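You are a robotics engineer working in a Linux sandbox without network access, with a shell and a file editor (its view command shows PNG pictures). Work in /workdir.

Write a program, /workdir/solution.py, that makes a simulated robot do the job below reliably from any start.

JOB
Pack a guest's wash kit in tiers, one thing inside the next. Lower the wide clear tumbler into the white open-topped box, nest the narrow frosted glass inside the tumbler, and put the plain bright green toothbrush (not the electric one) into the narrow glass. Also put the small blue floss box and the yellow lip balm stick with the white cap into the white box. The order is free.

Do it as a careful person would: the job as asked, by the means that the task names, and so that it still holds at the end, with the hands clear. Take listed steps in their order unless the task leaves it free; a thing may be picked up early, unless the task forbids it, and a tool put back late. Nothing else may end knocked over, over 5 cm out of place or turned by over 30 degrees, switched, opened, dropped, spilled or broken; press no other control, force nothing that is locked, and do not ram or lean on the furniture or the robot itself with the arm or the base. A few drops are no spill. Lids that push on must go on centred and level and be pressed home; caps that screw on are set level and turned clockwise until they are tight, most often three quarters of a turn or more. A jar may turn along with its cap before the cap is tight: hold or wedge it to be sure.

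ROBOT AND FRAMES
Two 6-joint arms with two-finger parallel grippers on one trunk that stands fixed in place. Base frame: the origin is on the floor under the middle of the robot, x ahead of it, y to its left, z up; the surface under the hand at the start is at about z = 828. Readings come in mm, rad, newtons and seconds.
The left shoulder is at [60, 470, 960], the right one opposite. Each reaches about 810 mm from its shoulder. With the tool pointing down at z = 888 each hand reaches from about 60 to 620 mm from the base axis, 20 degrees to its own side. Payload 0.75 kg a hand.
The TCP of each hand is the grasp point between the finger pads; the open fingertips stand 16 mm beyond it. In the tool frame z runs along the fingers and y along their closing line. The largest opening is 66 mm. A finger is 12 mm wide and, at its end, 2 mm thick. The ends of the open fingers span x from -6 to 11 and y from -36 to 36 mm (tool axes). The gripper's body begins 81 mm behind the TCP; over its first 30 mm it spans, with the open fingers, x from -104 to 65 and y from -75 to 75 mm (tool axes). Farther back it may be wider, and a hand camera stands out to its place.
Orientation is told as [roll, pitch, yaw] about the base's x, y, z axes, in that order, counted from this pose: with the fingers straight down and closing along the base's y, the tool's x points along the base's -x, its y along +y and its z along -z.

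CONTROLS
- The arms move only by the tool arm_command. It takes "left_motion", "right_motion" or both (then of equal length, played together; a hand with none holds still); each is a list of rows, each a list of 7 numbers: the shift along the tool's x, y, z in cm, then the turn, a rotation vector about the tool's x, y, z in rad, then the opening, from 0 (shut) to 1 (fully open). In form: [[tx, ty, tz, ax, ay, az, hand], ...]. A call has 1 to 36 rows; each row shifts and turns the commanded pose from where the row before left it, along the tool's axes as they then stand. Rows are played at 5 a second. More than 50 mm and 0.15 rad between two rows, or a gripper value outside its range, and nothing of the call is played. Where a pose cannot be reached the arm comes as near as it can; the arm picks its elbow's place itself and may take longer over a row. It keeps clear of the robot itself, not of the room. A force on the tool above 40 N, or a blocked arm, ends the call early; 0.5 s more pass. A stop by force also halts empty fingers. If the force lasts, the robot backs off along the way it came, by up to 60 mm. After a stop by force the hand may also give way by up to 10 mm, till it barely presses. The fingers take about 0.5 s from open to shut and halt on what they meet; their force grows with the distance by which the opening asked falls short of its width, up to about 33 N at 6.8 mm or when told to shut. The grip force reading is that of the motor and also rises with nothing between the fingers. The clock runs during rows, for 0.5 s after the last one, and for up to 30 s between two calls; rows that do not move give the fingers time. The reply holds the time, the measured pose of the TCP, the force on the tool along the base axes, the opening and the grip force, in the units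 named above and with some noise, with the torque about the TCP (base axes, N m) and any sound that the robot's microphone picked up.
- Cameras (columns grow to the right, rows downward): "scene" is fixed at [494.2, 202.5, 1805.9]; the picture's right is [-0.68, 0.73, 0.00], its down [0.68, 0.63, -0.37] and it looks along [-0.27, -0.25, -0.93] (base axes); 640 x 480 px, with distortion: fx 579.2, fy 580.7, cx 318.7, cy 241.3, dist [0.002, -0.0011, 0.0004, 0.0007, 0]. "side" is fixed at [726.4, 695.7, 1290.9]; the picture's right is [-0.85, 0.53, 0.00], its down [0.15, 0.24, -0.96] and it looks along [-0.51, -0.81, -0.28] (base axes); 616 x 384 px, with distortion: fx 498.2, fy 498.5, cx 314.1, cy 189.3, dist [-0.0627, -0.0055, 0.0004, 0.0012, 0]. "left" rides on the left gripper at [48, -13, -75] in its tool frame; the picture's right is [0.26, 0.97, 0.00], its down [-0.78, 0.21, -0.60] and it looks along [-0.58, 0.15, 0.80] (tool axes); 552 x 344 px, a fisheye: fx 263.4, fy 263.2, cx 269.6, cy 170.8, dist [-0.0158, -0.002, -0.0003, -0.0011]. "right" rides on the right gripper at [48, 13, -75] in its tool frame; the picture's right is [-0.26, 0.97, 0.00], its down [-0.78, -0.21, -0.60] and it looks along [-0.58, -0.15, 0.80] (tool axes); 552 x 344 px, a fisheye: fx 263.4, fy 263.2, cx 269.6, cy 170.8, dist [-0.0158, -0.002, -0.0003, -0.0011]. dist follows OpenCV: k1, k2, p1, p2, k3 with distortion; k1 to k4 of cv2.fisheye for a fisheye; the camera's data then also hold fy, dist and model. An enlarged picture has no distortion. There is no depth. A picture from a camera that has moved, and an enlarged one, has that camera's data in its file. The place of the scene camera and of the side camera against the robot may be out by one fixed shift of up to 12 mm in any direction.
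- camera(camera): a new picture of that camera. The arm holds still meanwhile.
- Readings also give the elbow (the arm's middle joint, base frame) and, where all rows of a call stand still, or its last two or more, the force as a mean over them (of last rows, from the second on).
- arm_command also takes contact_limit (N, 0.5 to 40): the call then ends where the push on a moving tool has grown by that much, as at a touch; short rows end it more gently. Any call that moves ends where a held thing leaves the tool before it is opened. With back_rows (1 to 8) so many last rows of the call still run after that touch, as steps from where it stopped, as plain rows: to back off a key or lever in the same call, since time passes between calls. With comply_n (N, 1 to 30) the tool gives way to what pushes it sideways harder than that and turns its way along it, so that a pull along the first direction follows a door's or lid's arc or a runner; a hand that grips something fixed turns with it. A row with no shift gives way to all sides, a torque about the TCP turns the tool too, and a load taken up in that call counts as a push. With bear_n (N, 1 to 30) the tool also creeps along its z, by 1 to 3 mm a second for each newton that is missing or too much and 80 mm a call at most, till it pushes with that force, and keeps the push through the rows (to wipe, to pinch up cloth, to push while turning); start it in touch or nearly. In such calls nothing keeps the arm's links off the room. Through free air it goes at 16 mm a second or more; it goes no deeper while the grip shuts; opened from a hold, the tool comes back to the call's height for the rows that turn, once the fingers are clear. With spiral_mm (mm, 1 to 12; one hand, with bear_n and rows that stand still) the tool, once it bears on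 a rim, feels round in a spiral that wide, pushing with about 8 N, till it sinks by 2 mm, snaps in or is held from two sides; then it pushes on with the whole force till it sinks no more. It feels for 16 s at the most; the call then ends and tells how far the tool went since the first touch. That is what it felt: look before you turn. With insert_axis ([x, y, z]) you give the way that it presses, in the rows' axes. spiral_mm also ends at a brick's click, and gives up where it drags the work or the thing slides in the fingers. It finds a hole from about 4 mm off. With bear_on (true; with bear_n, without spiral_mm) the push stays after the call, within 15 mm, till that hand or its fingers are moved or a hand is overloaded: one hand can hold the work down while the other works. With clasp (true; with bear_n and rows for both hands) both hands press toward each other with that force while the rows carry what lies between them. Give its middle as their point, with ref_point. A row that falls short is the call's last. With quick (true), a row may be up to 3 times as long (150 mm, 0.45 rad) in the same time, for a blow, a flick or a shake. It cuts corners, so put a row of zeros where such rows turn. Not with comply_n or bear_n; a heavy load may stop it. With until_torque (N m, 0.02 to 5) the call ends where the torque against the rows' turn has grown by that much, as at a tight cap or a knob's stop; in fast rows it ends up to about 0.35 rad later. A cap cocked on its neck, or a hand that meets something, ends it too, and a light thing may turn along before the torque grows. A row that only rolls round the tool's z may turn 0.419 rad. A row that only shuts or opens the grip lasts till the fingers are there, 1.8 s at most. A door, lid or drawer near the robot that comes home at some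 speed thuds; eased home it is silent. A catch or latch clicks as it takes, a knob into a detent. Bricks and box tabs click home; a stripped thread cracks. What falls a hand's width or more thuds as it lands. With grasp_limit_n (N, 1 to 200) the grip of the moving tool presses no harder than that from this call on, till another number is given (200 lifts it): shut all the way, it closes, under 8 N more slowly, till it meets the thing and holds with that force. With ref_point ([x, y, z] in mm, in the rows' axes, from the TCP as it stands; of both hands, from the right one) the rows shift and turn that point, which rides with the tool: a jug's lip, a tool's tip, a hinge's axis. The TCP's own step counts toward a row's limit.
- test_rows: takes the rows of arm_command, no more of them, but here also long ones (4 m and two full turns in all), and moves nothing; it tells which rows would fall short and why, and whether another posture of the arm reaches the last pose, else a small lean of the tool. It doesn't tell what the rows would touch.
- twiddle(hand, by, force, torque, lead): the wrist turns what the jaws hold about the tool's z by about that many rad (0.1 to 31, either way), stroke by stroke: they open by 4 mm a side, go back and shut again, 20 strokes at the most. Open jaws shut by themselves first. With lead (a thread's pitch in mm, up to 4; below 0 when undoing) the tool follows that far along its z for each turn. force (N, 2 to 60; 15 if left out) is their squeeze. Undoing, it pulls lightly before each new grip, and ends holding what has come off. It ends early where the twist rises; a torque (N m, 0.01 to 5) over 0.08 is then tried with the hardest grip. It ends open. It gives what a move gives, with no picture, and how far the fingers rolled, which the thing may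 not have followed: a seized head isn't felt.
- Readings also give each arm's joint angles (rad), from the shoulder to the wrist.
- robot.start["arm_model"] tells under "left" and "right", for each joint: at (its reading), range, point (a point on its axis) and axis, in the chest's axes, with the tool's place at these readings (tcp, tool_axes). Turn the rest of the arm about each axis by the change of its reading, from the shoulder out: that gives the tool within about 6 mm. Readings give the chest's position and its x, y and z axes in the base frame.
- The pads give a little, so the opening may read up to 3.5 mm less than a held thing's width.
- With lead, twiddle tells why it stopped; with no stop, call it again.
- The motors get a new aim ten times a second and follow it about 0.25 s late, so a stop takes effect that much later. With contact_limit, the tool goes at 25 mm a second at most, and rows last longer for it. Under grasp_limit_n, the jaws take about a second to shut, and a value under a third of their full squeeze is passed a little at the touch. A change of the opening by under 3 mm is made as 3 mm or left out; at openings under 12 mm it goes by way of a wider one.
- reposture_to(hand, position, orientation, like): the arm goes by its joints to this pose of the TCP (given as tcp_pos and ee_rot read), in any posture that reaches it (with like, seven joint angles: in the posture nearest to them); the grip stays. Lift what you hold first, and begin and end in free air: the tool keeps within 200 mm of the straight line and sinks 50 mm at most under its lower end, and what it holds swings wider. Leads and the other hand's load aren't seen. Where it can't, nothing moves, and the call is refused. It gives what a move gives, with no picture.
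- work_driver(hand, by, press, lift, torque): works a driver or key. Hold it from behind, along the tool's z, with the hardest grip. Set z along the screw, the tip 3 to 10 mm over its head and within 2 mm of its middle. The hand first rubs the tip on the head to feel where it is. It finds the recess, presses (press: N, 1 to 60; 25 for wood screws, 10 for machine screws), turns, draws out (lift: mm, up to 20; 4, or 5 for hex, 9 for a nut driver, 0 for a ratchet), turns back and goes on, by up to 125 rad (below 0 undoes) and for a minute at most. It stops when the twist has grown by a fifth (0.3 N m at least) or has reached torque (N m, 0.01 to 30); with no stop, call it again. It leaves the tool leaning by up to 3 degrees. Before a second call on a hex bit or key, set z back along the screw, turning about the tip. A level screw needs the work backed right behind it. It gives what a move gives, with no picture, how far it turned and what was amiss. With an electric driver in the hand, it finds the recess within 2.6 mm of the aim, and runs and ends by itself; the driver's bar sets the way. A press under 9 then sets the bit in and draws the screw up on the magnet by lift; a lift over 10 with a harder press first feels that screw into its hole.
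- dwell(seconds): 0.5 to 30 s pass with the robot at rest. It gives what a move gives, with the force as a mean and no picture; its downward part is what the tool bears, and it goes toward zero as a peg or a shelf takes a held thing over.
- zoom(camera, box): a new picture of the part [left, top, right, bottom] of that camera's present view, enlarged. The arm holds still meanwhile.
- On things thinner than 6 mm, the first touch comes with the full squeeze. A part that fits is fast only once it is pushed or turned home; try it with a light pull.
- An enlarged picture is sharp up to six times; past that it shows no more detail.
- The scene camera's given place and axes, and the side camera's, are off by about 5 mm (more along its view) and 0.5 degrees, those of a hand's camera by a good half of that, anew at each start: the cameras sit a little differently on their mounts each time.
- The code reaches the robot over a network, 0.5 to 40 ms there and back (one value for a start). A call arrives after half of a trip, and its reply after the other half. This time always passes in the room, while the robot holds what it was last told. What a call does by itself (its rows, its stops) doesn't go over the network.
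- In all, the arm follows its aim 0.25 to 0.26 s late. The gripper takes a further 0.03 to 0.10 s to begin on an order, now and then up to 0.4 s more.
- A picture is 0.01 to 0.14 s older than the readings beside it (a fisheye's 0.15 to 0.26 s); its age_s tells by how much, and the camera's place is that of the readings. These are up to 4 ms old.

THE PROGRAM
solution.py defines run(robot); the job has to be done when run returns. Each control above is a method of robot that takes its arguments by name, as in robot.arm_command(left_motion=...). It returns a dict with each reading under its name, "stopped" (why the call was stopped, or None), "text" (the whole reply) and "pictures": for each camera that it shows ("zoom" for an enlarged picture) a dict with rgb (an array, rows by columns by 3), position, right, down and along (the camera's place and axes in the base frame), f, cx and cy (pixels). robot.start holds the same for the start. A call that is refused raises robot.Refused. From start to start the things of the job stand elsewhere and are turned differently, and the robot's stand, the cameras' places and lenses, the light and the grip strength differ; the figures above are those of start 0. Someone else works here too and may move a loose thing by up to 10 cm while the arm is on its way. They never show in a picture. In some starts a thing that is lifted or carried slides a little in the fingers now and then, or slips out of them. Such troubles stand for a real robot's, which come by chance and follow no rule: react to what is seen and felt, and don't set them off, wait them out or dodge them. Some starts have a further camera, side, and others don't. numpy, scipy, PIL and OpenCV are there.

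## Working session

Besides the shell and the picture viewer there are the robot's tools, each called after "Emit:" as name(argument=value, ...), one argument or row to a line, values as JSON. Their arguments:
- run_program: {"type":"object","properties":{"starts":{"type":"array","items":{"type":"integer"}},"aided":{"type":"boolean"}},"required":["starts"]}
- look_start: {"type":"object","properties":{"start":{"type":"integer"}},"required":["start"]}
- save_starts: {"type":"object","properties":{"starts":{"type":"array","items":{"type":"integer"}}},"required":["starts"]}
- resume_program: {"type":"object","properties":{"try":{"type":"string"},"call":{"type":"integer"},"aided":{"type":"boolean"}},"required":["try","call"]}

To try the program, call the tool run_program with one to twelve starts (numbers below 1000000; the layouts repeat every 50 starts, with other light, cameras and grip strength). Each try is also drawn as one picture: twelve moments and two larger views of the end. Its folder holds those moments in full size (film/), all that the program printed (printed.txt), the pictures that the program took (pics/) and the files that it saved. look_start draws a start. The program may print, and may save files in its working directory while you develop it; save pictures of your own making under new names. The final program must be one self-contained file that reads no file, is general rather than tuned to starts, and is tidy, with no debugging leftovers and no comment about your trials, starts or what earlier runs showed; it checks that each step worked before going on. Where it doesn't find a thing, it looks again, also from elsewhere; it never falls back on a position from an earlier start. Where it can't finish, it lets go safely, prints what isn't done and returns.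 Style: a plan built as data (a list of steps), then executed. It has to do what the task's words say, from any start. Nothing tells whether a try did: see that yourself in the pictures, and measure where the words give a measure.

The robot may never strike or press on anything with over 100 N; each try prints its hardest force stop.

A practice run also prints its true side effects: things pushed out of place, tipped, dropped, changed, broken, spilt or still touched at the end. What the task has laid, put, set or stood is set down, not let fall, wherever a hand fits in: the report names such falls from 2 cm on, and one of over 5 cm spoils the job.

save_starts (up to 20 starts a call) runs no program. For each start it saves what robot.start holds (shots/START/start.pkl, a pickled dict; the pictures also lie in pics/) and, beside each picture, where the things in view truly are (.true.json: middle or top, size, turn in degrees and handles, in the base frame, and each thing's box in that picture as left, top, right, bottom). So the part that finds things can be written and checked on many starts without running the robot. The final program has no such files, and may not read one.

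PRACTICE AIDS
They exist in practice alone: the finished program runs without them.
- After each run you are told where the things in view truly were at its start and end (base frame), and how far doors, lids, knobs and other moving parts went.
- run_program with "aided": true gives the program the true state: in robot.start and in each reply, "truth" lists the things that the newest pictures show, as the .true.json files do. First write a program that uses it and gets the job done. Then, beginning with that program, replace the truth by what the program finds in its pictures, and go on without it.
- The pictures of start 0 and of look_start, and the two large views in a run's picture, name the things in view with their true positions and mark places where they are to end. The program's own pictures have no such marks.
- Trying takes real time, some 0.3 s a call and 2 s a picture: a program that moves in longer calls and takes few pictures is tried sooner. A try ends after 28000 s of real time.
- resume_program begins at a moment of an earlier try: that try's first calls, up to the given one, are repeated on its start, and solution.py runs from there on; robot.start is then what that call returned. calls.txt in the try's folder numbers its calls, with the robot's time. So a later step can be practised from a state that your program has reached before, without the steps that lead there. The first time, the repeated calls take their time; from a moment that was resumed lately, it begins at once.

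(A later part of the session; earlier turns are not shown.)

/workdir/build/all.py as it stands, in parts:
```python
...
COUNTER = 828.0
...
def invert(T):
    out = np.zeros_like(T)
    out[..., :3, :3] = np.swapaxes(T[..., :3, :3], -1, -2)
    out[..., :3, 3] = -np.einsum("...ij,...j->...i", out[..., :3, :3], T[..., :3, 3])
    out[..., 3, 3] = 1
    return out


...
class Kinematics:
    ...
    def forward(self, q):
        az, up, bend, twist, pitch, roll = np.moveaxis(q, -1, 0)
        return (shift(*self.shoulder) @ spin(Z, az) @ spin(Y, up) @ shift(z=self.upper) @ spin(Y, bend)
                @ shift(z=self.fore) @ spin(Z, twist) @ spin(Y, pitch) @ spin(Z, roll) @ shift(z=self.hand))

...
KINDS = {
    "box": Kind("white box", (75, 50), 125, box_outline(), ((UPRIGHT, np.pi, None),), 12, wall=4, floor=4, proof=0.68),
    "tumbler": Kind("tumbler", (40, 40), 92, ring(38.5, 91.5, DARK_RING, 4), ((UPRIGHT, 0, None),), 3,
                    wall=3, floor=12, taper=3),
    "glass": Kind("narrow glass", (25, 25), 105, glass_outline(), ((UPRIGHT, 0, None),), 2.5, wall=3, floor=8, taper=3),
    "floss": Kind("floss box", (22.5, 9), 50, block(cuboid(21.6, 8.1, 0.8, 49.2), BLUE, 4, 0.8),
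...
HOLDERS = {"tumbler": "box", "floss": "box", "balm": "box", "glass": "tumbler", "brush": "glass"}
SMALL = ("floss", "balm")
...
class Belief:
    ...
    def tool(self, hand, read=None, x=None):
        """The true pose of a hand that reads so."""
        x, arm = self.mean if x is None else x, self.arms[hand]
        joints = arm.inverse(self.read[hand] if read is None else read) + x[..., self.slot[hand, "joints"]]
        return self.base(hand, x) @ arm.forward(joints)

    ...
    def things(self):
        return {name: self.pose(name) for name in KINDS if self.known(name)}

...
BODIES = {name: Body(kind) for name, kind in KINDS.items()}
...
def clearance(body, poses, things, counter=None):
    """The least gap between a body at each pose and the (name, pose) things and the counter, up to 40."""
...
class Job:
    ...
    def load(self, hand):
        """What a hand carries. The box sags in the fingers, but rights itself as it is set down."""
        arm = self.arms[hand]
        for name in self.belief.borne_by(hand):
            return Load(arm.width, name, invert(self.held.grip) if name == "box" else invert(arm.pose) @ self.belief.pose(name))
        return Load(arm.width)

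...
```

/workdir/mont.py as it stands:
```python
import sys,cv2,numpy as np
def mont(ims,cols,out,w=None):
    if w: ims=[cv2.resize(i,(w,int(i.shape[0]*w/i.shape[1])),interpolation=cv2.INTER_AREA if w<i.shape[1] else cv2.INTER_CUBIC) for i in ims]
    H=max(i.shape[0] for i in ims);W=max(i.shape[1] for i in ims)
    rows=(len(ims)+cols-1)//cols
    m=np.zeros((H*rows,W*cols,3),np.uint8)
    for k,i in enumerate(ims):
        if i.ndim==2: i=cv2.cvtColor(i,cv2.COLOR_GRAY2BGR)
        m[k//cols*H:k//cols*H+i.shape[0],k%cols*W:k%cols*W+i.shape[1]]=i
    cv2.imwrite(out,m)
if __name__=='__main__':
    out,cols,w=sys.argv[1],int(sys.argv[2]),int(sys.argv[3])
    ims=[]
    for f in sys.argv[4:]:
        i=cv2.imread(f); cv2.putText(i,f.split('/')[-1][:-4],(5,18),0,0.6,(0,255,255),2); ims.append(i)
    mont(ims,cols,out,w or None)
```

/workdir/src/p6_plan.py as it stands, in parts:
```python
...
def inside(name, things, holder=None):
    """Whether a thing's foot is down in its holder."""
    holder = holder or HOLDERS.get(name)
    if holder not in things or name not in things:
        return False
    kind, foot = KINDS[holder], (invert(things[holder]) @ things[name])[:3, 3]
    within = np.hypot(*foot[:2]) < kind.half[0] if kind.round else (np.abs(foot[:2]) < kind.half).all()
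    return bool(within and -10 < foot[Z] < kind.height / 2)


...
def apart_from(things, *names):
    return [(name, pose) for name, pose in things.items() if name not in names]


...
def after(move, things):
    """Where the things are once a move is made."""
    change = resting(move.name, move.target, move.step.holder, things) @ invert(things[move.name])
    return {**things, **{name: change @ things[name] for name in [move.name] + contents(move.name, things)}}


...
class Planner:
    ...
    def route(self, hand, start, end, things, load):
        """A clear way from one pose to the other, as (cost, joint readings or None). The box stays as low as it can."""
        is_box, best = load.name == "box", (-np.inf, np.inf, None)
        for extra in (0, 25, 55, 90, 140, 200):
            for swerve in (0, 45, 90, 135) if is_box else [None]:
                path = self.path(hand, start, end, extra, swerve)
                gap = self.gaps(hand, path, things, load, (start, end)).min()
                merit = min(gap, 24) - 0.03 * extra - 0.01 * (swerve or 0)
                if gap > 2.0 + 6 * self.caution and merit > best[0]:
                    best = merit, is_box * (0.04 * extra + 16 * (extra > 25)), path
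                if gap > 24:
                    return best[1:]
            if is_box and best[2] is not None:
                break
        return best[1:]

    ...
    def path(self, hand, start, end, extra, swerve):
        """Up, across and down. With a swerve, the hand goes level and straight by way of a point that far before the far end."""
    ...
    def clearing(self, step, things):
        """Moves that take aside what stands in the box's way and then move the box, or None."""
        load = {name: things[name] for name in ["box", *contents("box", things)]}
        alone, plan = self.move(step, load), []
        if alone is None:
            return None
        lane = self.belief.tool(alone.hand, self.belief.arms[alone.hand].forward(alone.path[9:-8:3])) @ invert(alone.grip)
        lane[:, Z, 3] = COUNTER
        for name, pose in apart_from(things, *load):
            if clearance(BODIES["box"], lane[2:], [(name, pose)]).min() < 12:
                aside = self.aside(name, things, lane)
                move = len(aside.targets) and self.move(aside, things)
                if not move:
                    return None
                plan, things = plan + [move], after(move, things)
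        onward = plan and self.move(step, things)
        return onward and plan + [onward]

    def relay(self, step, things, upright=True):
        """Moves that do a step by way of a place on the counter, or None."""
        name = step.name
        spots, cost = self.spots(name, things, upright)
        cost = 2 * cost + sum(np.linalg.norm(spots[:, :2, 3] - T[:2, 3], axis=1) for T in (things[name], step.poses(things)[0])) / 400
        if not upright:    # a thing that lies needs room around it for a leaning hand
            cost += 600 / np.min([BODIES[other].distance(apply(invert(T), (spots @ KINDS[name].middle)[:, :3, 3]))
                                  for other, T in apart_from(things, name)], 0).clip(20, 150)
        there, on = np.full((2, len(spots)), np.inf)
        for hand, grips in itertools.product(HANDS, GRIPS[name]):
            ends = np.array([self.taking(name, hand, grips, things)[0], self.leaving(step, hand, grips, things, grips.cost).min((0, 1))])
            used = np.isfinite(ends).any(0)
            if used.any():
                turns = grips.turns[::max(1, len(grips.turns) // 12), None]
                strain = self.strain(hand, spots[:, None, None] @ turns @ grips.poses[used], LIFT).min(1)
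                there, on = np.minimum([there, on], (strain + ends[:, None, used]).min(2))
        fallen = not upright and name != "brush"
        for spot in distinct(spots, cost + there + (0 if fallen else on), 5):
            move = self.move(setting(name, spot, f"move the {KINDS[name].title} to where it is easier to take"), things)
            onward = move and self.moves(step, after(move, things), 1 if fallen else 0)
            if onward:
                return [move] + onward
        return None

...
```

```bash
cd /workdir && cat src/p8*.py
```

```text
# ---------------------------------------------------------------- looking

SEARCH = (180, -440), (780, 540)
SIDE = {"left": 1, "right": -1}
UNSEEN = Sighting(0.0, 0.0, 0, 0.0, 0.0)


def parked(hand):
    return shift(300, 480 * SIDE[hand], 1140) @ pointing(0)


def lookouts(hand):
    """Poses from which a hand's camera sees the counter, each from another side."""
    side = SIDE[hand]
    return [shift(x, y * side, z) @ pointing(yaw * side * DEG, lean * DEG) @ spin(X, roll * side * DEG) for x, y, z, yaw, lean, roll
            in ((300, 250, 1130, -45, 0, 0), (300, 40, 1100, 5, -5, 10), (440, 200, 1100, -80, 5, 15), (320, 330, 1120, 0, -10, 0))]


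def on_level(name, mm, degrees):
    """The doubt about a thing that rests on a known level."""
    return spread((mm, mm, 0), (0, 0, 0 if KINDS[name].round and name != "brush" else degrees))


class Eyes:
    """Keeps the belief true to the pictures."""

    def __init__(self, robot, belief, counter):
        self.robot, self.belief, self.counter, self.scene = robot, belief, counter, None
        for hand in HANDS:
            belief.fit(belief.take(hand, robot.start["pictures"][hand]), ["fingers"])

    def view(self, camera):
        view = self.belief.take(camera, self.robot.camera(camera=camera)["pictures"][camera])
        if camera == "scene":
            self.scene = view
        return view

    def zoom(self, name, pose):
        """An enlarged scene picture of a thing at this pose, or None where that lies outside the view."""
        scene, kind = self.scene, KINDS[name]
        point = apply(invert(self.belief.eye(scene)), (pose @ kind.middle)[None, :3, 3])[0]
        pixel, size = scene.project(point), np.array([scene.width, scene.height])
        if not scene.shows(pixel, -15):
            return None
        half = size / size[0] * max(54, 1.4 * (kind.radius + 30) * scene.lens["f"] / point[Z])
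        middle = np.clip(pixel, half, size - half)
        box = [int(v) for v in (*(middle - half), *(middle + half))]
        return self.belief.take("scene", self.robot.zoom(camera="scene", box=box)["pictures"]["zoom"])

    def search(self, view, name, low, high):
        """Likely poses of a thing on the counter, where no other thing is."""
        others = apart_from(self.belief.things(), name)
        return [(share, pose) for share, pose in scan(view, self.belief.eye(view), KINDS[name], low, high, COUNTER,
                                                      self.belief.walls(view, name))
                if share > 0.4 and clearance(BODIES[name], pose[None], others)[0] > -1.5]

    def adopt(self, view, name, pose):
        """Note a thing at this pose if the view bears it out. The box keeps the way round that it had."""
        if name == "box" and self.belief.last.get(name, pose)[:3, X] @ pose[:3, X] < 0:
            pose = pose @ spin(Z, np.pi)
        anchors, boxed = dict(self.belief.anchors), name != "box" and inside(name, {**self.belief.things(), name: pose}, "box")
        self.belief.put(name, shift(z=KINDS["box"].floor * boxed) @ pose, on_level(name, 30, 15), "box" if boxed else None)
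        if not self.belief.fit(view, [name], hunt=False)[name].seen:
            self.belief.anchors = anchors

    def find(self, name, low=SEARCH[0], high=SEARCH[1]):
        """Look for a thing in the scene picture, and make sure of the likely places in enlarged ones."""
        likely, close = self.search(self.scene, name, low, high), []
        for share, pose in likely[:4]:
            view = self.zoom(name, pose) if share > likely[0][0] - 0.15 else None
            if view:
                middle = (pose @ KINDS[name].middle)[:2, 3]
                close += [(*item, view) for item in self.search(view, name, middle - 12, middle + 12)]
        if close:
            share, pose, view = max(close, key=lambda item: item[0])
            if share > KINDS[name].proof:
                self.adopt(view, name, pose)

    def find_from(self, hand):
        """Look for the lost things in a hand's picture."""
        view = self.view(hand)
        self.belief.fit(view, list(self.belief.things()))
        for name in self.belief.lost():
            found = self.search(view, name, *SEARCH)
            if found and found[0][0] > KINDS[name].proof + 0.1:
                self.adopt(view, name, found[0][1])
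        self.counter.add(view, self.belief.eye(view), self.belief.things())

    def refit(self, view, name):
        """How a thing shows in a view, allowing for a nudge."""
        sighting = self.belief.fit(view, [name])[name]
        if not sighting.seen and sighting.clear > 0.25:
            mean, cov = self.belief.mean.copy(), self.belief.cov.copy()
            self.belief.loosen(name, spread(6, 8) if self.belief.anchors[name].bearer in HANDS else on_level(name, 6, 6))
            second = self.belief.fit(view, [name])[name]
            if second.seen and second.support > 0.7:
                return second
            self.belief.mean, self.belief.cov = mean, cov
        return sighting

    def closely(self, name):
        """How a thing shows in an enlarged scene picture."""
        view = self.zoom(name, self.belief.pose(name))
        return self.refit(view, name) if view else UNSEEN

    def audit(self):
        """Take a scene picture and forget the things on the counter that have gone from their places."""
        view, standing = self.view("scene"), self.belief.borne_by(None)
        for name in standing:
            share = view.match(KINDS[name].outline, invert(self.belief.eye(view)) @ self.belief.pose(name)[None], 2.5)[0]
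            if share < 0.6 and self.closely(name).missing:
                self.belief.forget(name)
        return [name for name in standing if name not in self.belief.anchors]

    def glance(self, hand, *names):
        """Look with a hand's camera, and with the scene camera where in doubt. Returns the things that were seen."""
        view, seen = self.view(hand), []
        for name, first in self.belief.fit(view, list(self.belief.things())).items():
            named, standing = name in names, name in self.belief.borne_by(None)
            doubted = not first.seen or name == "box" if named else standing and first.missing
            second = self.closely(name) if doubted else UNSEEN
            if named and not first.seen and not second.seen and not (standing and second.missing):
                first = self.refit(view, name)
            if first.seen or second.seen:
                seen.append(name)
            elif standing and (second.missing or named and first.missing):
                self.belief.forget(name)
                raise Trouble(f"the {KINDS[name].title} is not where it was")
        return seen


# ---------------------------------------------------------------- the job

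ATTEMPTS, SEARCHES = 14, 2
CARRYING, FREE = 20.0, 34.0    # mm a row


class Job:
    def __init__(self, robot):
        self.belief, self.counter, self.failures = Belief(robot.start), Counter(), []
        self.eyes, self.planner = Eyes(robot, self.belief, self.counter), Planner(self.belief, self.counter, 0, self.failures)
        self.arms = {hand: Arm(robot, self.belief, hand) for hand in HANDS}
        self.home = None       # where the box stood when it was first taken
        self.held = None       # the move whose thing is in a hand
        self.origin = None     # where that thing was taken from
        self.mapped = False    # whether the hands' cameras have looked over the counter
        self.vain_searches = 0

    def load(self, hand):
        """What a hand carries. The box sags in the fingers, but rights itself as it is set down."""
        arm = self.arms[hand]
        for name in self.belief.borne_by(hand):
            return Load(arm.width, name, invert(self.held.grip) if name == "box" else invert(arm.pose) @ self.belief.pose(name))
        return Load(arm.width)

    def route(self, hand, start, end):
        return self.planner.route(hand, start, end, self.belief.things(), self.load(hand))[1]

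    def travel(self, hand, pose, *watched):
        """Go to a pose by a clear way, with a look at the watched things shortly before it."""
        arm = self.arms[hand]
        path, pace = self.route(hand, arm.pose, pose), CARRYING if self.belief.borne_by(hand) else FREE
        if path is None:
            raise Trouble(f"the {hand} hand has no clear way")
        left = np.linalg.norm(self.belief.tool(hand, arm.model.forward(path))[:, :3, 3] - pose[:3, 3], axis=1)
        split = np.argmax(left < 60)
        if watched and left[0] > 100:
            arm.follow(path[:split], pace)
            self.eyes.glance(hand, *watched)
            path = path[split:]
        arm.follow(path, pace)

    def carry_low(self, hand, pose):
        """Take the held thing toward a higher pose just above the counter, where a fall does least harm."""
        arm = self.arms[hand]
        path = self.planner.low_way(hand, arm.pose, pose, self.belief.things(), self.load(hand))
        for count in range(len(path), 5, -3):
            if self.route(hand, self.belief.tool(hand, arm.model.forward(path[count - 1])), pose) is not None:
                arm.follow(path[:count], CARRYING)
                self.check_hold()
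                return self.watch()

    def park(self, *hands):
        for hand in hands:
            if not self.belief.borne_by(hand) and np.linalg.norm((self.arms[hand].pose - parked(hand))[:3, 3]) > 50:
                self.travel(hand, parked(hand))

    def look_over(self):
        """Find with the scene camera the things whose places are not known."""
        self.eyes.audit()
        for name in self.belief.lost():
            self.eyes.find(name)
        self.counter.add(self.eyes.scene, self.belief.eye(self.eyes.scene), self.belief.things())

    def survey(self):
        """Find every thing, first with the scene camera and then with the hands'. The first survey also maps the counter."""
        belief = self.belief
        self.park(*HANDS)
        self.look_over()
        if self.held and belief.lost():
            self.eyes.find_from(self.held.hand)
        if self.held and belief.lost() and self.held.name != "box":    # the loaded arm may hide it
            self.travel(self.held.hand, shift(z=KINDS["box"].height + OVER) @ self.origin @ self.held.grip)
            self.look_over()
            self.eyes.find_from(self.held.hand)
        if not self.held and self.vain_searches < SEARCHES:
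            for hand in HANDS:
                for pose in lookouts(hand):
                    if not self.mapped or belief.lost():
                        self.travel(hand, pose)
                        self.eyes.find_from(hand)
                self.park(hand)
            self.mapped, self.vain_searches = True, self.vain_searches + bool(belief.lost())

    def watch(self):
        for name in self.eyes.audit():
            raise Trouble(f"the {KINDS[name].title} is not where it was")

    def pick(self, move):
        """Take a thing, lift it, and make sure that it came along."""
        arm, belief, name = self.arms[move.hand], self.belief, move.name

        def above(z):
            return shift(z=z) @ belief.pose(name) @ move.grip

        rise = rise_of(name, belief.pose(name), belief.things())
        self.park(*set(HANDS) - {move.hand})
        self.watch()
        arm.set_fingers(move.grips.ready)
        self.travel(move.hand, above(max(rise, LIFT) + 4), name)
        if name == "brush":    # its handle looks the same when it is pushed along
            belief.loosen(name, on_level(name, 12, 2))
        self.eyes.glance(move.hand, name)
        arm.settle(above(max(rise, LIFT) - 3))
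        self.eyes.glance(move.hand, name)
        if arm.lower(above(0), 18) > 8:
            raise Trouble(f"the fingers met something above the {KINDS[name].title}")
        arm.settle(above(0))
        self.origin = belief.pose(name)
        if name == "box" and self.home is None:
            self.home = self.origin
        arm.set_fingers(0, grasp_limit_n=move.grips.force)
        if not max(0.8, move.grips.width - 6) < arm.width < move.grips.width + 3.5:
            arm.set_fingers(move.grips.ready)
            belief.forget(name)
            raise Trouble(f"the fingers missed the {KINDS[name].title}")
        belief.put(name, self.origin, spread(2, 3), move.hand)
        self.held = replace(move, grip=invert(self.origin) @ arm.pose)
        arm.glide(shift(z=rise) @ arm.pose)
        self.check_hold()
        self.eyes.glance(move.hand, name)

    def holds(self):
        return self.arms[self.held.hand].width > max(0.8, self.held.grips.width * 0.6 - 1.5)

    def check_hold(self):
        if not self.holds():
            raise Trouble(f"the {KINDS[self.held.name].title} has left the fingers")

    def aim(self, step):
        """The target for the held thing as it now sits in the fingers, in its holder's frame."""
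        hand, things = self.held.hand, self.belief.things()
        grips = replace(self.held.grips, poses=invert(self.load(hand).pose)[None], cost=np.zeros(1))
        targets = step.poses(things)[:, None] @ grips.turns
        cost = self.planner.leaving(step, hand, grips, things)[..., 0] + extent(step_of(invert(self.held.target) @ targets)) / 60
        if not np.isfinite(cost).any():
            raise Trouble(f"there is no room to {step.words}")
        self.held.target = targets[np.unravel_index(cost.argmin(), cost.shape)]
        return invert(self.belief.frame(step.holder)) @ self.held.target

    def place(self, step):
        """Set the held thing down, let go and draw the hand back."""
        move, belief, name = self.held, self.belief, step.name
        arm, watched = self.arms[move.hand], [name] + ["box"] * bool(step.holder)
        target = self.aim(step)

        def above(z):
            return shift(z=z) @ belief.frame(step.holder) @ target @ invert(self.load(move.hand).pose)

        rise = rise_of(name, move.target, belief.things())
        if step.holder and not inside(name, belief.things(), "box"):
            self.carry_low(move.hand, above(rise + 6))
        try:
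            self.travel(move.hand, above(rise + 6), *watched)
        except Overload:
            if name == "box" and self.free_below():
                self.set_down(self.landed(), None)
            raise
        self.watch()
        if name == "box":    # it needs no fine aim, and is too heavy for a stretched arm to draw back in
            return self.set_down(self.landed(), None)
        for _ in range(2):
            belief.loosen(name, spread(1.5, 2))
            self.eyes.glance(move.hand, *watched)
            self.check_hold()
            arm.settle(above(rise), KINDS[name].height * 0.7)
        if step.holder:
            if arm.lower(above(rise - OVER - 14), 10) > 7:
                raise Trouble(f"the {KINDS[name].title} caught on a rim")
            arm.settle(above(rise - OVER - 24))
        self.set_down(above(0), step.holder)

    def landed(self):
        """The hand's pose once the held thing rests on the counter straight below it."""
        arm = self.arms[self.held.hand]
        pose = arm.pose @ self.load(arm.hand).pose
        return shift(z=resting(self.held.name, pose, None, {})[Z, 3] - pose[Z, 3]) @ arm.pose

    def free_below(self):
        name, things = self.held.name, self.belief.things()
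        others = apart_from(things, name, *contents(name, things))
        return clearance(BODIES[name], resting(name, things[name], None, things)[None], others, self.counter)[0] > 0

    def set_down(self, pose, holder):
        """Lower the hand to about this pose, until the held thing bears, and let go."""
        arm, name = self.arms[self.held.hand], self.held.name
        short = arm.lower(shift(z=8) @ pose, 25) + 8
        if short < 15:
            short = arm.lower(shift(z=-8) @ pose, 5, landing=True) - 8
        if short > (24 if name in SMALL and holder else 17):
            raise Trouble(f"the {KINDS[name].title} did not go all the way down")
        self.check_hold()
        self.let_go(holder)

    def let_go(self, holder):
        move, belief = self.held, self.belief
        arm, name = self.arms[move.hand], move.name
        pose, leaning = resting(name, belief.pose(name), holder, belief.things()), name == "brush" and holder
        arm.set_fingers(WIDEST if leaning else move.grips.loose if holder else move.grips.ready)
        belief.put(name, pose, spread((8, 8, 1), (9, 9, 50)) if leaning else on_level(name, 4, 5), holder)
        self.held = None
        if leaning:    # going up, a finger would lift it by its head
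            arm.glide(arm.pose @ shift(z=-65))
        else:
            arm.glide(above_free(arm.pose, belief.things()))
        if name not in self.eyes.glance(move.hand, name):
            self.park(move.hand)
            self.eyes.view("scene")
            self.confirm(name)

    def confirm(self, name):
        """Make sure that a thing shows where it was put or, if its holder hides it, that it is not beside that."""
        if not self.eyes.closely(name).seen:
            bearer, place = self.belief.anchors[name].bearer, self.belief.pose(name)[:2, 3]
            self.eyes.find(name, place - 170, place + 170)
            if self.belief.anchors[name].bearer != bearer:
                raise Trouble(f"the {KINDS[name].title} did not stay where it was put")

    def do(self, step):
        move = self.planner.move(step, self.belief.things())
        if move is None:
            raise Trouble(f"no hand can {step.words}")
        self.failures.append((move.name, move.hand, self.belief.pose(move.name) @ move.grip))
        self.pick(move)
        self.place(step)
        self.failures.pop()

    def back_off(self):
        """After a trouble: open fingers that have lost their hold, and lift the hands clear."""
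        belief = self.belief
        if self.held and not self.holds():
            move, things = self.held, belief.things()
            holder = move.step.holder if move.step.holder in things else None
            if holder and inside(move.name, {**things, move.name: resting(move.name, things[move.name], holder, things)}):
                self.let_go(holder)
            else:
                self.held = None
                belief.forget(move.name)
                self.arms[move.hand].set_fingers(min(WIDEST, max(move.grips.loose, self.arms[move.hand].width + 6)))
        for hand, arm in self.arms.items():
            name = self.load(hand).name
            if name:
                pose = belief.pose(name)
                rise = rise_of(name, pose, belief.things())
                if name != "box" and (rise > LIFT or pose[Z, 3] < COUNTER + rise / 2):
                    arm.glide(shift(z=rise) @ arm.pose)
            elif arm.pose[Z, 3] < COUNTER + 150:
                arm.glide(above_free(arm.pose, belief.things()))

    def unload(self):
        """Stand the held thing on a free place, or put it back while another thing's place is not known."""
        name = self.held.name
        if self.belief.lost() and name != "box" or not stands(self.origin):
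            self.held.target = self.origin
            self.held.step = setting(name, self.origin, f"put the {KINDS[name].title} back")
        else:
            self.held.step = self.planner.aside(name, self.belief.things())
        self.place(self.held.step)

    def plan(self):
        """The list of steps that are left, for the things that have been found; failing that, for as many as can be packed."""
        things = self.belief.things()
        if self.belief.lost() and (self.vain_searches < SEARCHES or "box" not in things):
            raise Trouble("not found: " + ", ".join(KINDS[name].title for name in self.belief.lost()))
        todo = [name for name in HOLDERS if not inside(name, things) and set(things) >= {name, *holders_of(name)}]
        but_one = [[name for name in todo if stuck not in [name, *holders_of(name)]] for stuck in todo[::-1]]
        home = things["box"] if self.home is None else self.home
        for caution, names in [(1, todo)] + [(0, names) for names in [todo, *but_one, []]]:
            plan = Planner(self.belief, self.counter, caution, self.failures).plan(things, home, names)
            if plan is not None:
                return plan
        return []

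    def attempt(self):
        """Set right what a trouble has left, then plan what remains and do it. Returns whether there was any step to do."""
        self.back_off()
        self.survey()
        if self.held:
            self.held.retries += 1
            if self.held.retries == 1 and not self.belief.lost():
                self.place(self.held.step)
            else:
                self.unload()
            self.survey()
        plan = self.plan()
        print("Plan:", "; ".join(step.words for step in plan))
        for step in plan:
            self.do(step)
        self.park(*HANDS)
        self.watch()
        for name in self.belief.things():
            self.confirm(name)
        return bool(plan)

    def withdraw(self):
        """Set down whatever is held, if need be on what lies straight below it, and clear the hands."""
        with contextlib.suppress(Trouble):
            self.back_off()
            if self.held:
                self.unload()
        with contextlib.suppress(Trouble):
            if self.held:
                self.arms[self.held.hand].lower(shift(z=-5) @ self.landed(), 10)
                self.let_go(None)
        with contextlib.suppress(Trouble):
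            self.back_off()
            self.park(*HANDS)

    def undone(self):
        things = self.belief.things()
        left = [packing(name, 1).words for name in HOLDERS if not inside(name, things)]
        astray = self.home is not None and not ("box" in things and at_home(things["box"], self.home))
        return left + [homing(self.home).words] if astray else left


def above_free(pose, things):
    """The pose straight above this one at which the fingertips are clear of what stands under them."""
    tops = [(pose_ @ KINDS[name].middle)[Z, 3] * 2 - pose_[Z, 3] for name, pose_ in things.items()
            if np.linalg.norm((pose_ @ KINDS[name].middle)[:2, 3] - pose[:2, 3]) < max(KINDS[name].half) + 25]
    return shift(z=max([pose[Z, 3] + LIFT] + [top + FINGERTIP + 15 for top in tops]) - pose[Z, 3]) @ pose


def run(robot):
    job = Job(robot)
    for _ in range(ATTEMPTS):
        try:
            if not job.attempt() or not job.undone():
                break
        except (Trouble, robot.Refused) as trouble:
            print("Trouble:", trouble)
    else:
        job.withdraw()
    print("Not done: " + "; ".join(job.undone()) if job.undone() else "The wash kit is packed.")
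```

```bash
cd /workdir && cp -r src src_016 && python3 - <<'E'
import re
p='src/p8_job.py'; s=open(p).read()
s=s.replace('''        if short > (24 if name in SMALL and holder else 17):
''','''        if short > 30:    # less may mean that it has slid down in the fingers
''')
open(p,'w').write(s)
p='src/p6_plan.py'; s=open(p).read()
s=s.replace('''    """Whether a thing's foot is down in its holder."""
    holder = holder or HOLDERS.get(name)
    if holder not in things or name not in things:
        return False
    kind, foot = KINDS[holder], (invert(things[holder]) @ things[name])[:3, 3]
    within = np.hypot(*foot[:2]) < kind.half[0] if kind.round else (np.abs(foot[:2]) < kind.half).all()
    return bool(within and -10 < foot[Z] < kind.height / 2)
''','''    """Whether a thing's middle is within its holder's walls and its foot is down between them."""
    holder = holder or HOLDERS.get(name)
    if holder not in things or name not in things:
        return False
    kind, pose = KINDS[holder], invert(things[holder]) @ things[name]
    middle = (pose @ KINDS[name].middle)[:2, 3]
    within = np.hypot(*middle) < kind.half[0] + 2 if kind.round else (np.abs(middle) < kind.half).all()
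    return bool(within and -10 < pose[Z, 3] < kind.height / 2)
''')
open(p,'w').write(s)
E
cat t20.py t25.py t24.py t12.py; sed -n 1,60p runs/016_start33/log.txt | cut -c1-220 | grep -v " fit "
```

```text
from t12 import *
for f in sys.argv[1:]:
    if f.isdigit(): f=sorted(glob.glob(f'runs/01[34]_start{f}/plan*.pkl'))[0] if not glob.glob(f'runs/014_start{f}') else sorted(glob.glob(f'runs/014_start{f}/plan*.pkl'))[0]
    b,c,th,home=load(f); P=Planner(b,c,1); t0=time.time()
    plan=P.plan(th,home,[n for n in ("tumbler","floss","balm","glass","brush") if not inside(n,th)])
    print(f[5:-12],f"{time.time()-t0:.0f}s",plan and describe(P,plan,th),flush=True)
from t12 import *
s=sys.argv[1]; f=sorted(glob.glob(f'runs/01[3-9]_start{s}/plan*.pkl'),key=lambda f:(-int(f[5:8]),f))[0]
b,c,th,home=load(f); P=Planner(b,c,1)
old=Planner.rehearse
def reh(self,steps,things):
    plan=[]; t0=time.time(); out=[]
    for st in steps:
        M=self.moves(st,things)
        if not M: print(' | '.join(out),'FAIL',st.name,f'{time.time()-t0:.0f}s'); return None
        for m in M:
            pl=place_of(m.target); out.append(f"{m.name[:3]}{'' if m.step.holder else '@%d,%d'%tuple(pl[:2])} {m.hand[0]}:{m.cost:.0f}"); plan.append(m); things=after(m,things)
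    print(' | '.join(out),'=',round(price(plan)),f'{time.time()-t0:.0f}s'); return plan
Planner.rehearse=reh
P.plan(th,home,[n for n in ("tumbler","floss","balm","glass","brush") if not inside(n,th)])
from dev import *
from common import *
import random
random.seed(1); rng=np.random.default_rng(0)
def pic(f):
    d=json.load(open(f[:-4]+'.json')); d['rgb']=cv2.imread(f)[...,::-1]; return d
def recue(v,w):
    b=v.rgb[...,2]; v.cues=v.cues.copy(); v.cues[:v.height]=v.white0+w*np.log(b+15)
if sys.argv[1]=='a':
  out=[]
  for run in sorted(glob.glob('runs/014_*')):
    fs=[f for f in sorted(glob.glob(run+'/pics/*_zoom.png')) if json.load(open(f[:-4]+'.json'))['f']<1700]
    for f in random.sample(fs,min(3,len(fs))):
        p=pic(f); b=Belief(start(0)); v=b.take('scene',p); v.white0=v.cues[:v.height].copy(); E=v.read
        ray=E[:3,:3]@[(v.width/2-p['cx'])/p['f'],(v.height/2-p['cy'])/p['f'],1]; mid=(E[:3,3]+ray*(890-E[2,3])/ray[2])[:2]
        F=scan(v,E,KINDS['box'],mid-24,mid+24,COUNTER)
        if not F or F[0][0]<0.5: continue
        for d in (25,50,90):
            a=rng.uniform(0,6.3); r=[]
            for w in (0,0.7):
                recue(v,w); b=Belief(start(0)); b.reset('scene',spread(.3,.02)); b.take('scene',p); b.put('box',shift(d*np.cos(a),d*np.sin(a))@F[0][1],on_level('box',1,1)); r.append(b.fit(v,['box'])['box'].support)
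            out.append(r)
  out=np.array(out); print(len(out),np.percentile(out,[50,75,90,100],axis=0).T,(out>0.35).sum(0))
else:
  for n in ('box','balm'):
    R=[]
    for run in sorted(glob.glob('runs/01[34]_*')):
        f=sorted(glob.glob(run+'/pics/*_scene.png'))[1]; s=int(run.split('start')[1]); T=truth(s)
        if TN[n] not in T: continue
        v=View('scene',pic(f)); v.white0=v.cues[:v.height].copy(); r=[]
        for w in (0,0.7):
            recue(v,w); F=scan(v,v.read,KINDS[n],*SEARCH,COUNTER); c=np.array(T[TN[n]]['centre'][:2])
            ok=[np.linalg.norm((P@KINDS[n].middle)[:2,3]-c)<25 for _,P in F]
            r+=[max([x for (x,_),o in zip(F,ok) if o]+[0]),max([x for (x,_),o in zip(F,ok) if not o]+[0])]
        R.append(r)
    R=np.array(R); print(n,len(R)); print(R.T)
from t9 import *
def load(f):
    d=pickle.load(open(f,'rb')); b=Belief(start(0)); b.mean=d['mean']; c=Counter(); c.__dict__.update(d['counter']); c.front=c.CORNER[0]+5*np.median((c.room>0).argmax(0)[(c.room>0).sum(0)>25])
    for h in HANDS: b.arms[h].__dict__.update(d['arms'][h])
    return b,c,d['things'],d['home']
def draw(c,th):
    im=cv2.cvtColor(cv2.resize((c.room>0).astype(np.uint8)*80+(c.apart>0).astype(np.uint8)*50+(c.apart_above>0).astype(np.uint8)*70,None,fx=4,fy=4,interpolation=0),cv2.COLOR_GRAY2BGR)
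    for n,T in th.items():
        for p in (apply(T,BODIES[n].points)[:,:2]-c.CORNER)/5*4+2: cv2.circle(im,(int(p[1]),int(p[0])),1,(0,200,255),-1)
    return im[::-1,::-1].copy()
if __name__=='__main__':
    ims=[]
    for f in sys.argv[1:]:
        b,c,th,home=load(f); ims.append(draw(c,th))
    mont(ims,2,'v/a.png',800)
[30 58s] >> Plan: set the lip balm aside; set the toothbrush aside; bring the white box within reach; move the tumbler to where it is easier to take; put the tumbler into the white box; move the floss box to where it is 
[30 58s] PICK balm right lean 20 cost 3.6 from [ 387.  -212.4  828. ] to [400. -40. 828.]
[33 90s]   fingers 44 -> 44.1
[39 101s]   settle [0.4 0.1 1.4] 0.3
[42 104s]   lower [0.2 0.5 0.9] F [2.8, 1.5, 7.1]
[43 105s]   settle [ 0.3 -0.8 -0.4] 0.2
[44 108s]   fingers 0 -> 16.4
[46 110s] PLACE set the lip balm aside
[53 122s]   settle [ 0.2 -0.6  0.3] 0.2
[55 124s]   settle [ 0.1 -1.2  0.9] 0.2
[57 126s]   lower [-0.5  0.7  1.8] F [0.9, 2.8, 6.0]
[61 131s]   lower [1.6 1.5 7.3] F [1.8, 2.4, 10.5]
[61 131s] LETGO balm [402.5 -38.  827.4]
[62 132s]   fingers 44 -> 44.4
[64 134s] PICK brush right lean 90 cost 6.1 from [ 431.8 -116.6  833. ] to [472.   20.3 833. ]
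[66 139s]   fingers 35 -> 35.0
[72 151s]   settle [0.9 0.4 0.3] 0.2
[75 154s]   lower [1.  0.6 1.6] F [1.6, 2.0, 6.5]
[76 155s]   settle [0.5 0.1 0.2] 0.4
[77 157s]   fingers 0 -> 9.1
[79 159s] PLACE set the toothbrush aside
[80 163s] STOP stopped in row 14 (right hand): the held thing left the tool; the commanded pose is now the measured one [289.0, -114.1, 1017.1] w 0.0
[80 163s] TEXT heard: thud, thud, thud
[80 163s] >> Trouble: the right arm stopped in row 14 (right hand): the held thing left the tool; the commanded pose is now the measured one
[81 164s]   fingers 15 -> 15.0
```

```bash
cd /workdir && python3 - <<'E'
p='src/p6_plan.py'; s=open(p).read()
old=s[s.index("        alone, plan = self.move(step, load), []"):s.index("    def relay(")]
new='''        alone, plan, onward = self.move(step, load), [], None
        if alone is None:
            return None
        lane = self.belief.tool(alone.hand, self.belief.arms[alone.hand].forward(alone.path[9:-8:3])) @ invert(alone.grip)
        lane[:, Z, 3] = COUNTER
        for name, pose in apart_from(things, *load):
            if clearance(BODIES["box"], lane[2:], [(name, pose)]).min() < 12 and not (onward and onward.cost < alone.cost + 6):
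                aside = self.aside(name, things, lane)
                move = len(aside.targets) and self.move(aside, things)
                if not move:
                    return None
                plan, things = plan + [move], after(move, things)
                onward = self.move(step, things)
        return onward and plan + [onward]

'''
s=s.replace(old,new)
s=s.replace('''                merit = min(gap, 24) - 0.03 * extra - 0.01 * (swerve or 0)
                if gap > 2.0 + 6 * self.caution and merit > best[0]:
                    best = merit, is_box * (0.04 * extra + 16 * (extra > 25)), path
''','''                merit = min(gap, 24) - (0.07 if load.name else 0.03) * extra - 0.01 * (swerve or 0)
                if gap > 2.0 + 6 * self.caution and merit > best[0]:
                    best = merit, 0.025 * extra + is_box * (0.015 * extra + 16 * (extra > 25)), path
''')
open(p,'w').write(s)
E
cat dev.py t9.py | head -60; python3 build.py dbg.py; time python3 t20.py runs/016_start33/plan030.pkl runs/016_start6/plan0*.pkl runs/016_start28/plan0*.pkl
```

```text
import glob,pickle,time,sys,os,json
_src=''.join(open(f).read() for f in sorted(glob.glob('/workdir/src/p*.py')))
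exec(compile(_src,'/workdir/build/all.py','exec'))
os.makedirs('/workdir/build',exist_ok=True); open('/workdir/build/all.py','w').write(_src)
from mont import mont
np.set_printoptions(linewidth=200,suppress=True,precision=2)
TN={'box':'brush box','tumbler':'rinsing cup','glass':'toothbrush glass','floss':'floss box','balm':'lip balm','brush':'toothbrush'}
def true_pose(T,n):
    t=T[TN[n]]; c=t['centre']
    if n=='brush': return shift(c[0],c[1]+4.5,828)@spin(Z,np.pi)@KINDS[n].rests[0][0]
    return shift(c[0],c[1],828)@spin(Z,t['yaw']*DEG)
def sketch(b,v,names,k=2,fingers=False):
    im=cv2.resize(np.ascontiguousarray(v.lens['rgb'][...,::-1]),None,fx=k,fy=k,interpolation=cv2.INTER_CUBIC)
    for n,T in zip(names,b.relative(v,names,b.mean)):
        t=v.trace(finger_outline(b.opening[v.camera]) if n=='fingers' else KINDS[n].outline,T[None],b.walls(v,n)); o,f=v.edges(t,2)
        for p,c,ff,oo in zip(t.pixel,t.clear,f,o):
            if abs(p).max()<5000: cv2.circle(im,tuple(int(a) for a in np.round((p+.5)*k-.5)),1,(0,255,255) if ff and abs(oo)<1.2 else (0,0,255) if c else (255,128,0),-1)
    return im
def fmt(S): return ' '.join(f"{n[:3]}:{s.clear:.1f}/{s.support:.2f}{'' if s.seen else '!' if s.missing else '?'}" for n,s in S.items())
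from dev import *
from common import *
def setup(s):
    st=start(s); T=truth(s); b=Belief(st); c=Counter()
    if any(TN[n] not in T for n in KINDS): return None
    th={n:true_pose(T,n) for n in KINDS}
    edge=th['brush'][0,3]-152; P=c.cells[0]
    bare=(P[...,0]>edge)&(P[...,0]<edge+470)&(P[...,1]>min(th['balm'][1,3]-170,th['glass'][1,3]-40))&(P[...,1]<480)
    for n,t in T.items():
        if n not in TN.values() and 'cap' not in n and 'size' in t and 'foot_top_z' in t and t['foot_top_z'][0]>820:
            q=apply(invert(flat([*t['centre'][:2],t['yaw']*DEG])),P); bare&=~((abs(q[...,0])<t['size'][0]/2+4)&(abs(q[...,1])<t['size'][1]/2+4))
    bare&=~((P[...,0]>edge+290)&(P[...,1]>th['brush'][1,3]+210))
    c.bare=bare.astype(np.uint8); o=c.bare.copy(); o[P[:,0,0]<edge+20]=1
    c.front=edge; c.room,c.apart=(c.CELL*(cv2.distanceTransform(m,cv2.DIST_L2,5)-.5) for m in (c.bare,o))
    o[(P[...,0]<edge+335)&(P[...,1]>th['brush'][1,3]+100)&(P[...,1]<th['brush'][1,3]+400)]=1; c.apart_above=c.depth(o)
    return b,c,th
def describe(P,plan,th):
    out=[]
    for st in plan:
        m=P.move(st,th); pl=place_of(m.target)
        out.append(f"{st.name[:3]}{'' if st.holder else '@%d,%d'%tuple(pl[:2])}{',%d'%(pl[2]/DEG) if st.name=='box' else ''} {m.hand[0]}{np.arccos(-m.grip[2,2])/DEG:.0f}:{m.cost:.0f}"); th=after(m,th)
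    return ' | '.join(out)
if __name__=='__main__':
  for s in map(int,sys.argv[1:]):
    x=setup(s)
    if not x: print(s,'missing'); continue
    b,c,th=x; P=Planner(b,c,1); t0=time.time()
    try: plan=P.plan(th,th["box"],["tumbler","floss","balm","glass","brush"]); print(s,f"{time.time()-t0:.0f}s",plan and describe(P,plan,th),flush=True)
    except Trouble as e: print(s,f'{time.time()-t0:.0f}s',e,flush=True)
016_start33 77s bal@540,-240 r10:3 | box@380,-300,22 r30:5 | tum@400,-40 l30:2 | tum r10:4 | flo@360,-60 l30:2 | flo r0:7 | bal r10:5 | gla r0:4 | box@523,-82,103 r30:6 | bru r60:4
016_start6 29s box@440,0,93 r50:11 | tum@460,480 l0:5 | box@460,320,93 l30:2 | tum l0:3 | flo l0:7 | bal@440,40 r50:3 | bal l20:5 | gla@440,0 r40:2 | gla l30:5 | box@440,40,33 l20:3 | box@587,-32,69 r50:8 | bru r70:6
016_start28 124s box@400,360,-77 l50:24 | tum l0:3 | flo l0:7 | bal@400,20 r30:2 | bal l20:5 | gla@400,40 r40:2 | gla l20:4 | box@551,68,3 l40:6 | bru l70:6
real	3m58.298s
user	3m44.411s
sys	0m17.429s
```

```bash
cd /workdir && ls runs/016_start6/pics | grep png | awk -F_ '$1>=398 && $1<=430' | tr '\n' ' '; grep -i "toothbrush glass" -r runs/016_start6/*.txt | head; ls runs/016_start6; python3 mont.py v/a.png 2 800 runs/016_start6/pics/403_zoom.png runs/016_start6/pics/404_zoom.png runs/016_start6/pics/412_left.png runs/016_start6/pics/422_right.png
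```

```text
402_scene.png 403_zoom.png 404_zoom.png 405_zoom.png 406_zoom.png 408_left.png 410_left.png 412_left.png 414_left.png 418_right.png 420_right.png 422_right.png 424_right.png 426_scene.png 427_zoom.png 428_zoom.png 429_zoom.png 430_zoom.png calls.txt
f004.jpg
f005.jpg
f006.jpg
f008.jpg
f011.jpg
f012.jpg
f014.jpg
f016.jpg
f018.jpg
f020.jpg
f023.jpg
f025.jpg
f027.jpg
f029.jpg
f034.jpg
f035.jpg
f037.jpg
f038.jpg
f039.jpg
f042.jpg
f043.jpg
f044.jpg
f050.jpg
f051.jpg
f052.jpg
f054.jpg
f055.jpg
f064.jpg
f065.jpg
f072.jpg
f074.jpg
f077.jpg
f084.jpg
f087.jpg
f088.jpg
f091.jpg
f093.jpg
f102.jpg
f104.jpg
f107.jpg
f108.jpg
f110.jpg
f112.jpg
f119.jpg
f122.jpg
f124.jpg
f134.jpg
f138.jpg
f139.jpg
f140.jpg
f142.jpg
f143.jpg
f145.jpg
f146.jpg
f152.jpg
f153.jpg
f155.jpg
f156.jpg
f157.jpg
f166.jpg
f167.jpg
f171.jpg
f173.jpg
f175.jpg
f181.jpg
f183.jpg
f184.jpg
f187.jpg
f188.jpg
f190.jpg
f191.jpg
f209.jpg
f214.jpg
f215.jpg
f217.jpg
f219.jpg
f220.jpg
f226.jpg
f230.jpg
f231.jpg
f232.jpg
f233.jpg
f236.jpg
f237.jpg
f238.jpg
f242.jpg
f243.jpg
f260.jpg
f265.jpg
f266.jpg
f268.jpg
f271.jpg
f277.jpg
f280.jpg
f283.jpg
f285.jpg
f295.jpg
f302.jpg
f304.jpg
f306.jpg
f312.jpg
f318.jpg
f319.jpg
f322.jpg
f323.jpg
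f326.jpg
f327.jpg
f345.jpg
f346.jpg
f349.jpg
f353.jpg
f355.jpg
f357.jpg
f364.jpg
f366.jpg
f375.jpg
f377.jpg
f379.jpg
f381.jpg
f383.jpg
f386.jpg
f388.jpg
f390.jpg
f392.jpg
f398.jpg
f400.jpg
f402.jpg
f404.jpg
f406.jpg
f409.jpg
f411.jpg
f413.jpg
f415.jpg
f420.jpg
f421.jpg
f423.jpg
f424.jpg
f426.jpg
f427.jpg
f433.jpg
f434.jpg
f437.jpg
f438.jpg
f447.jpg
f448.jpg
f451.jpg
f452.jpg
f453.jpg
f454.jpg
f455.jpg
f458.jpg
f460.jpg
f461.jpg
f462.jpg
f464.jpg
f465.jpg
film
film.png
log.txt
pics
plan030.pkl
plan416.pkl
plan458.pkl
printed.txt
solution.py
```

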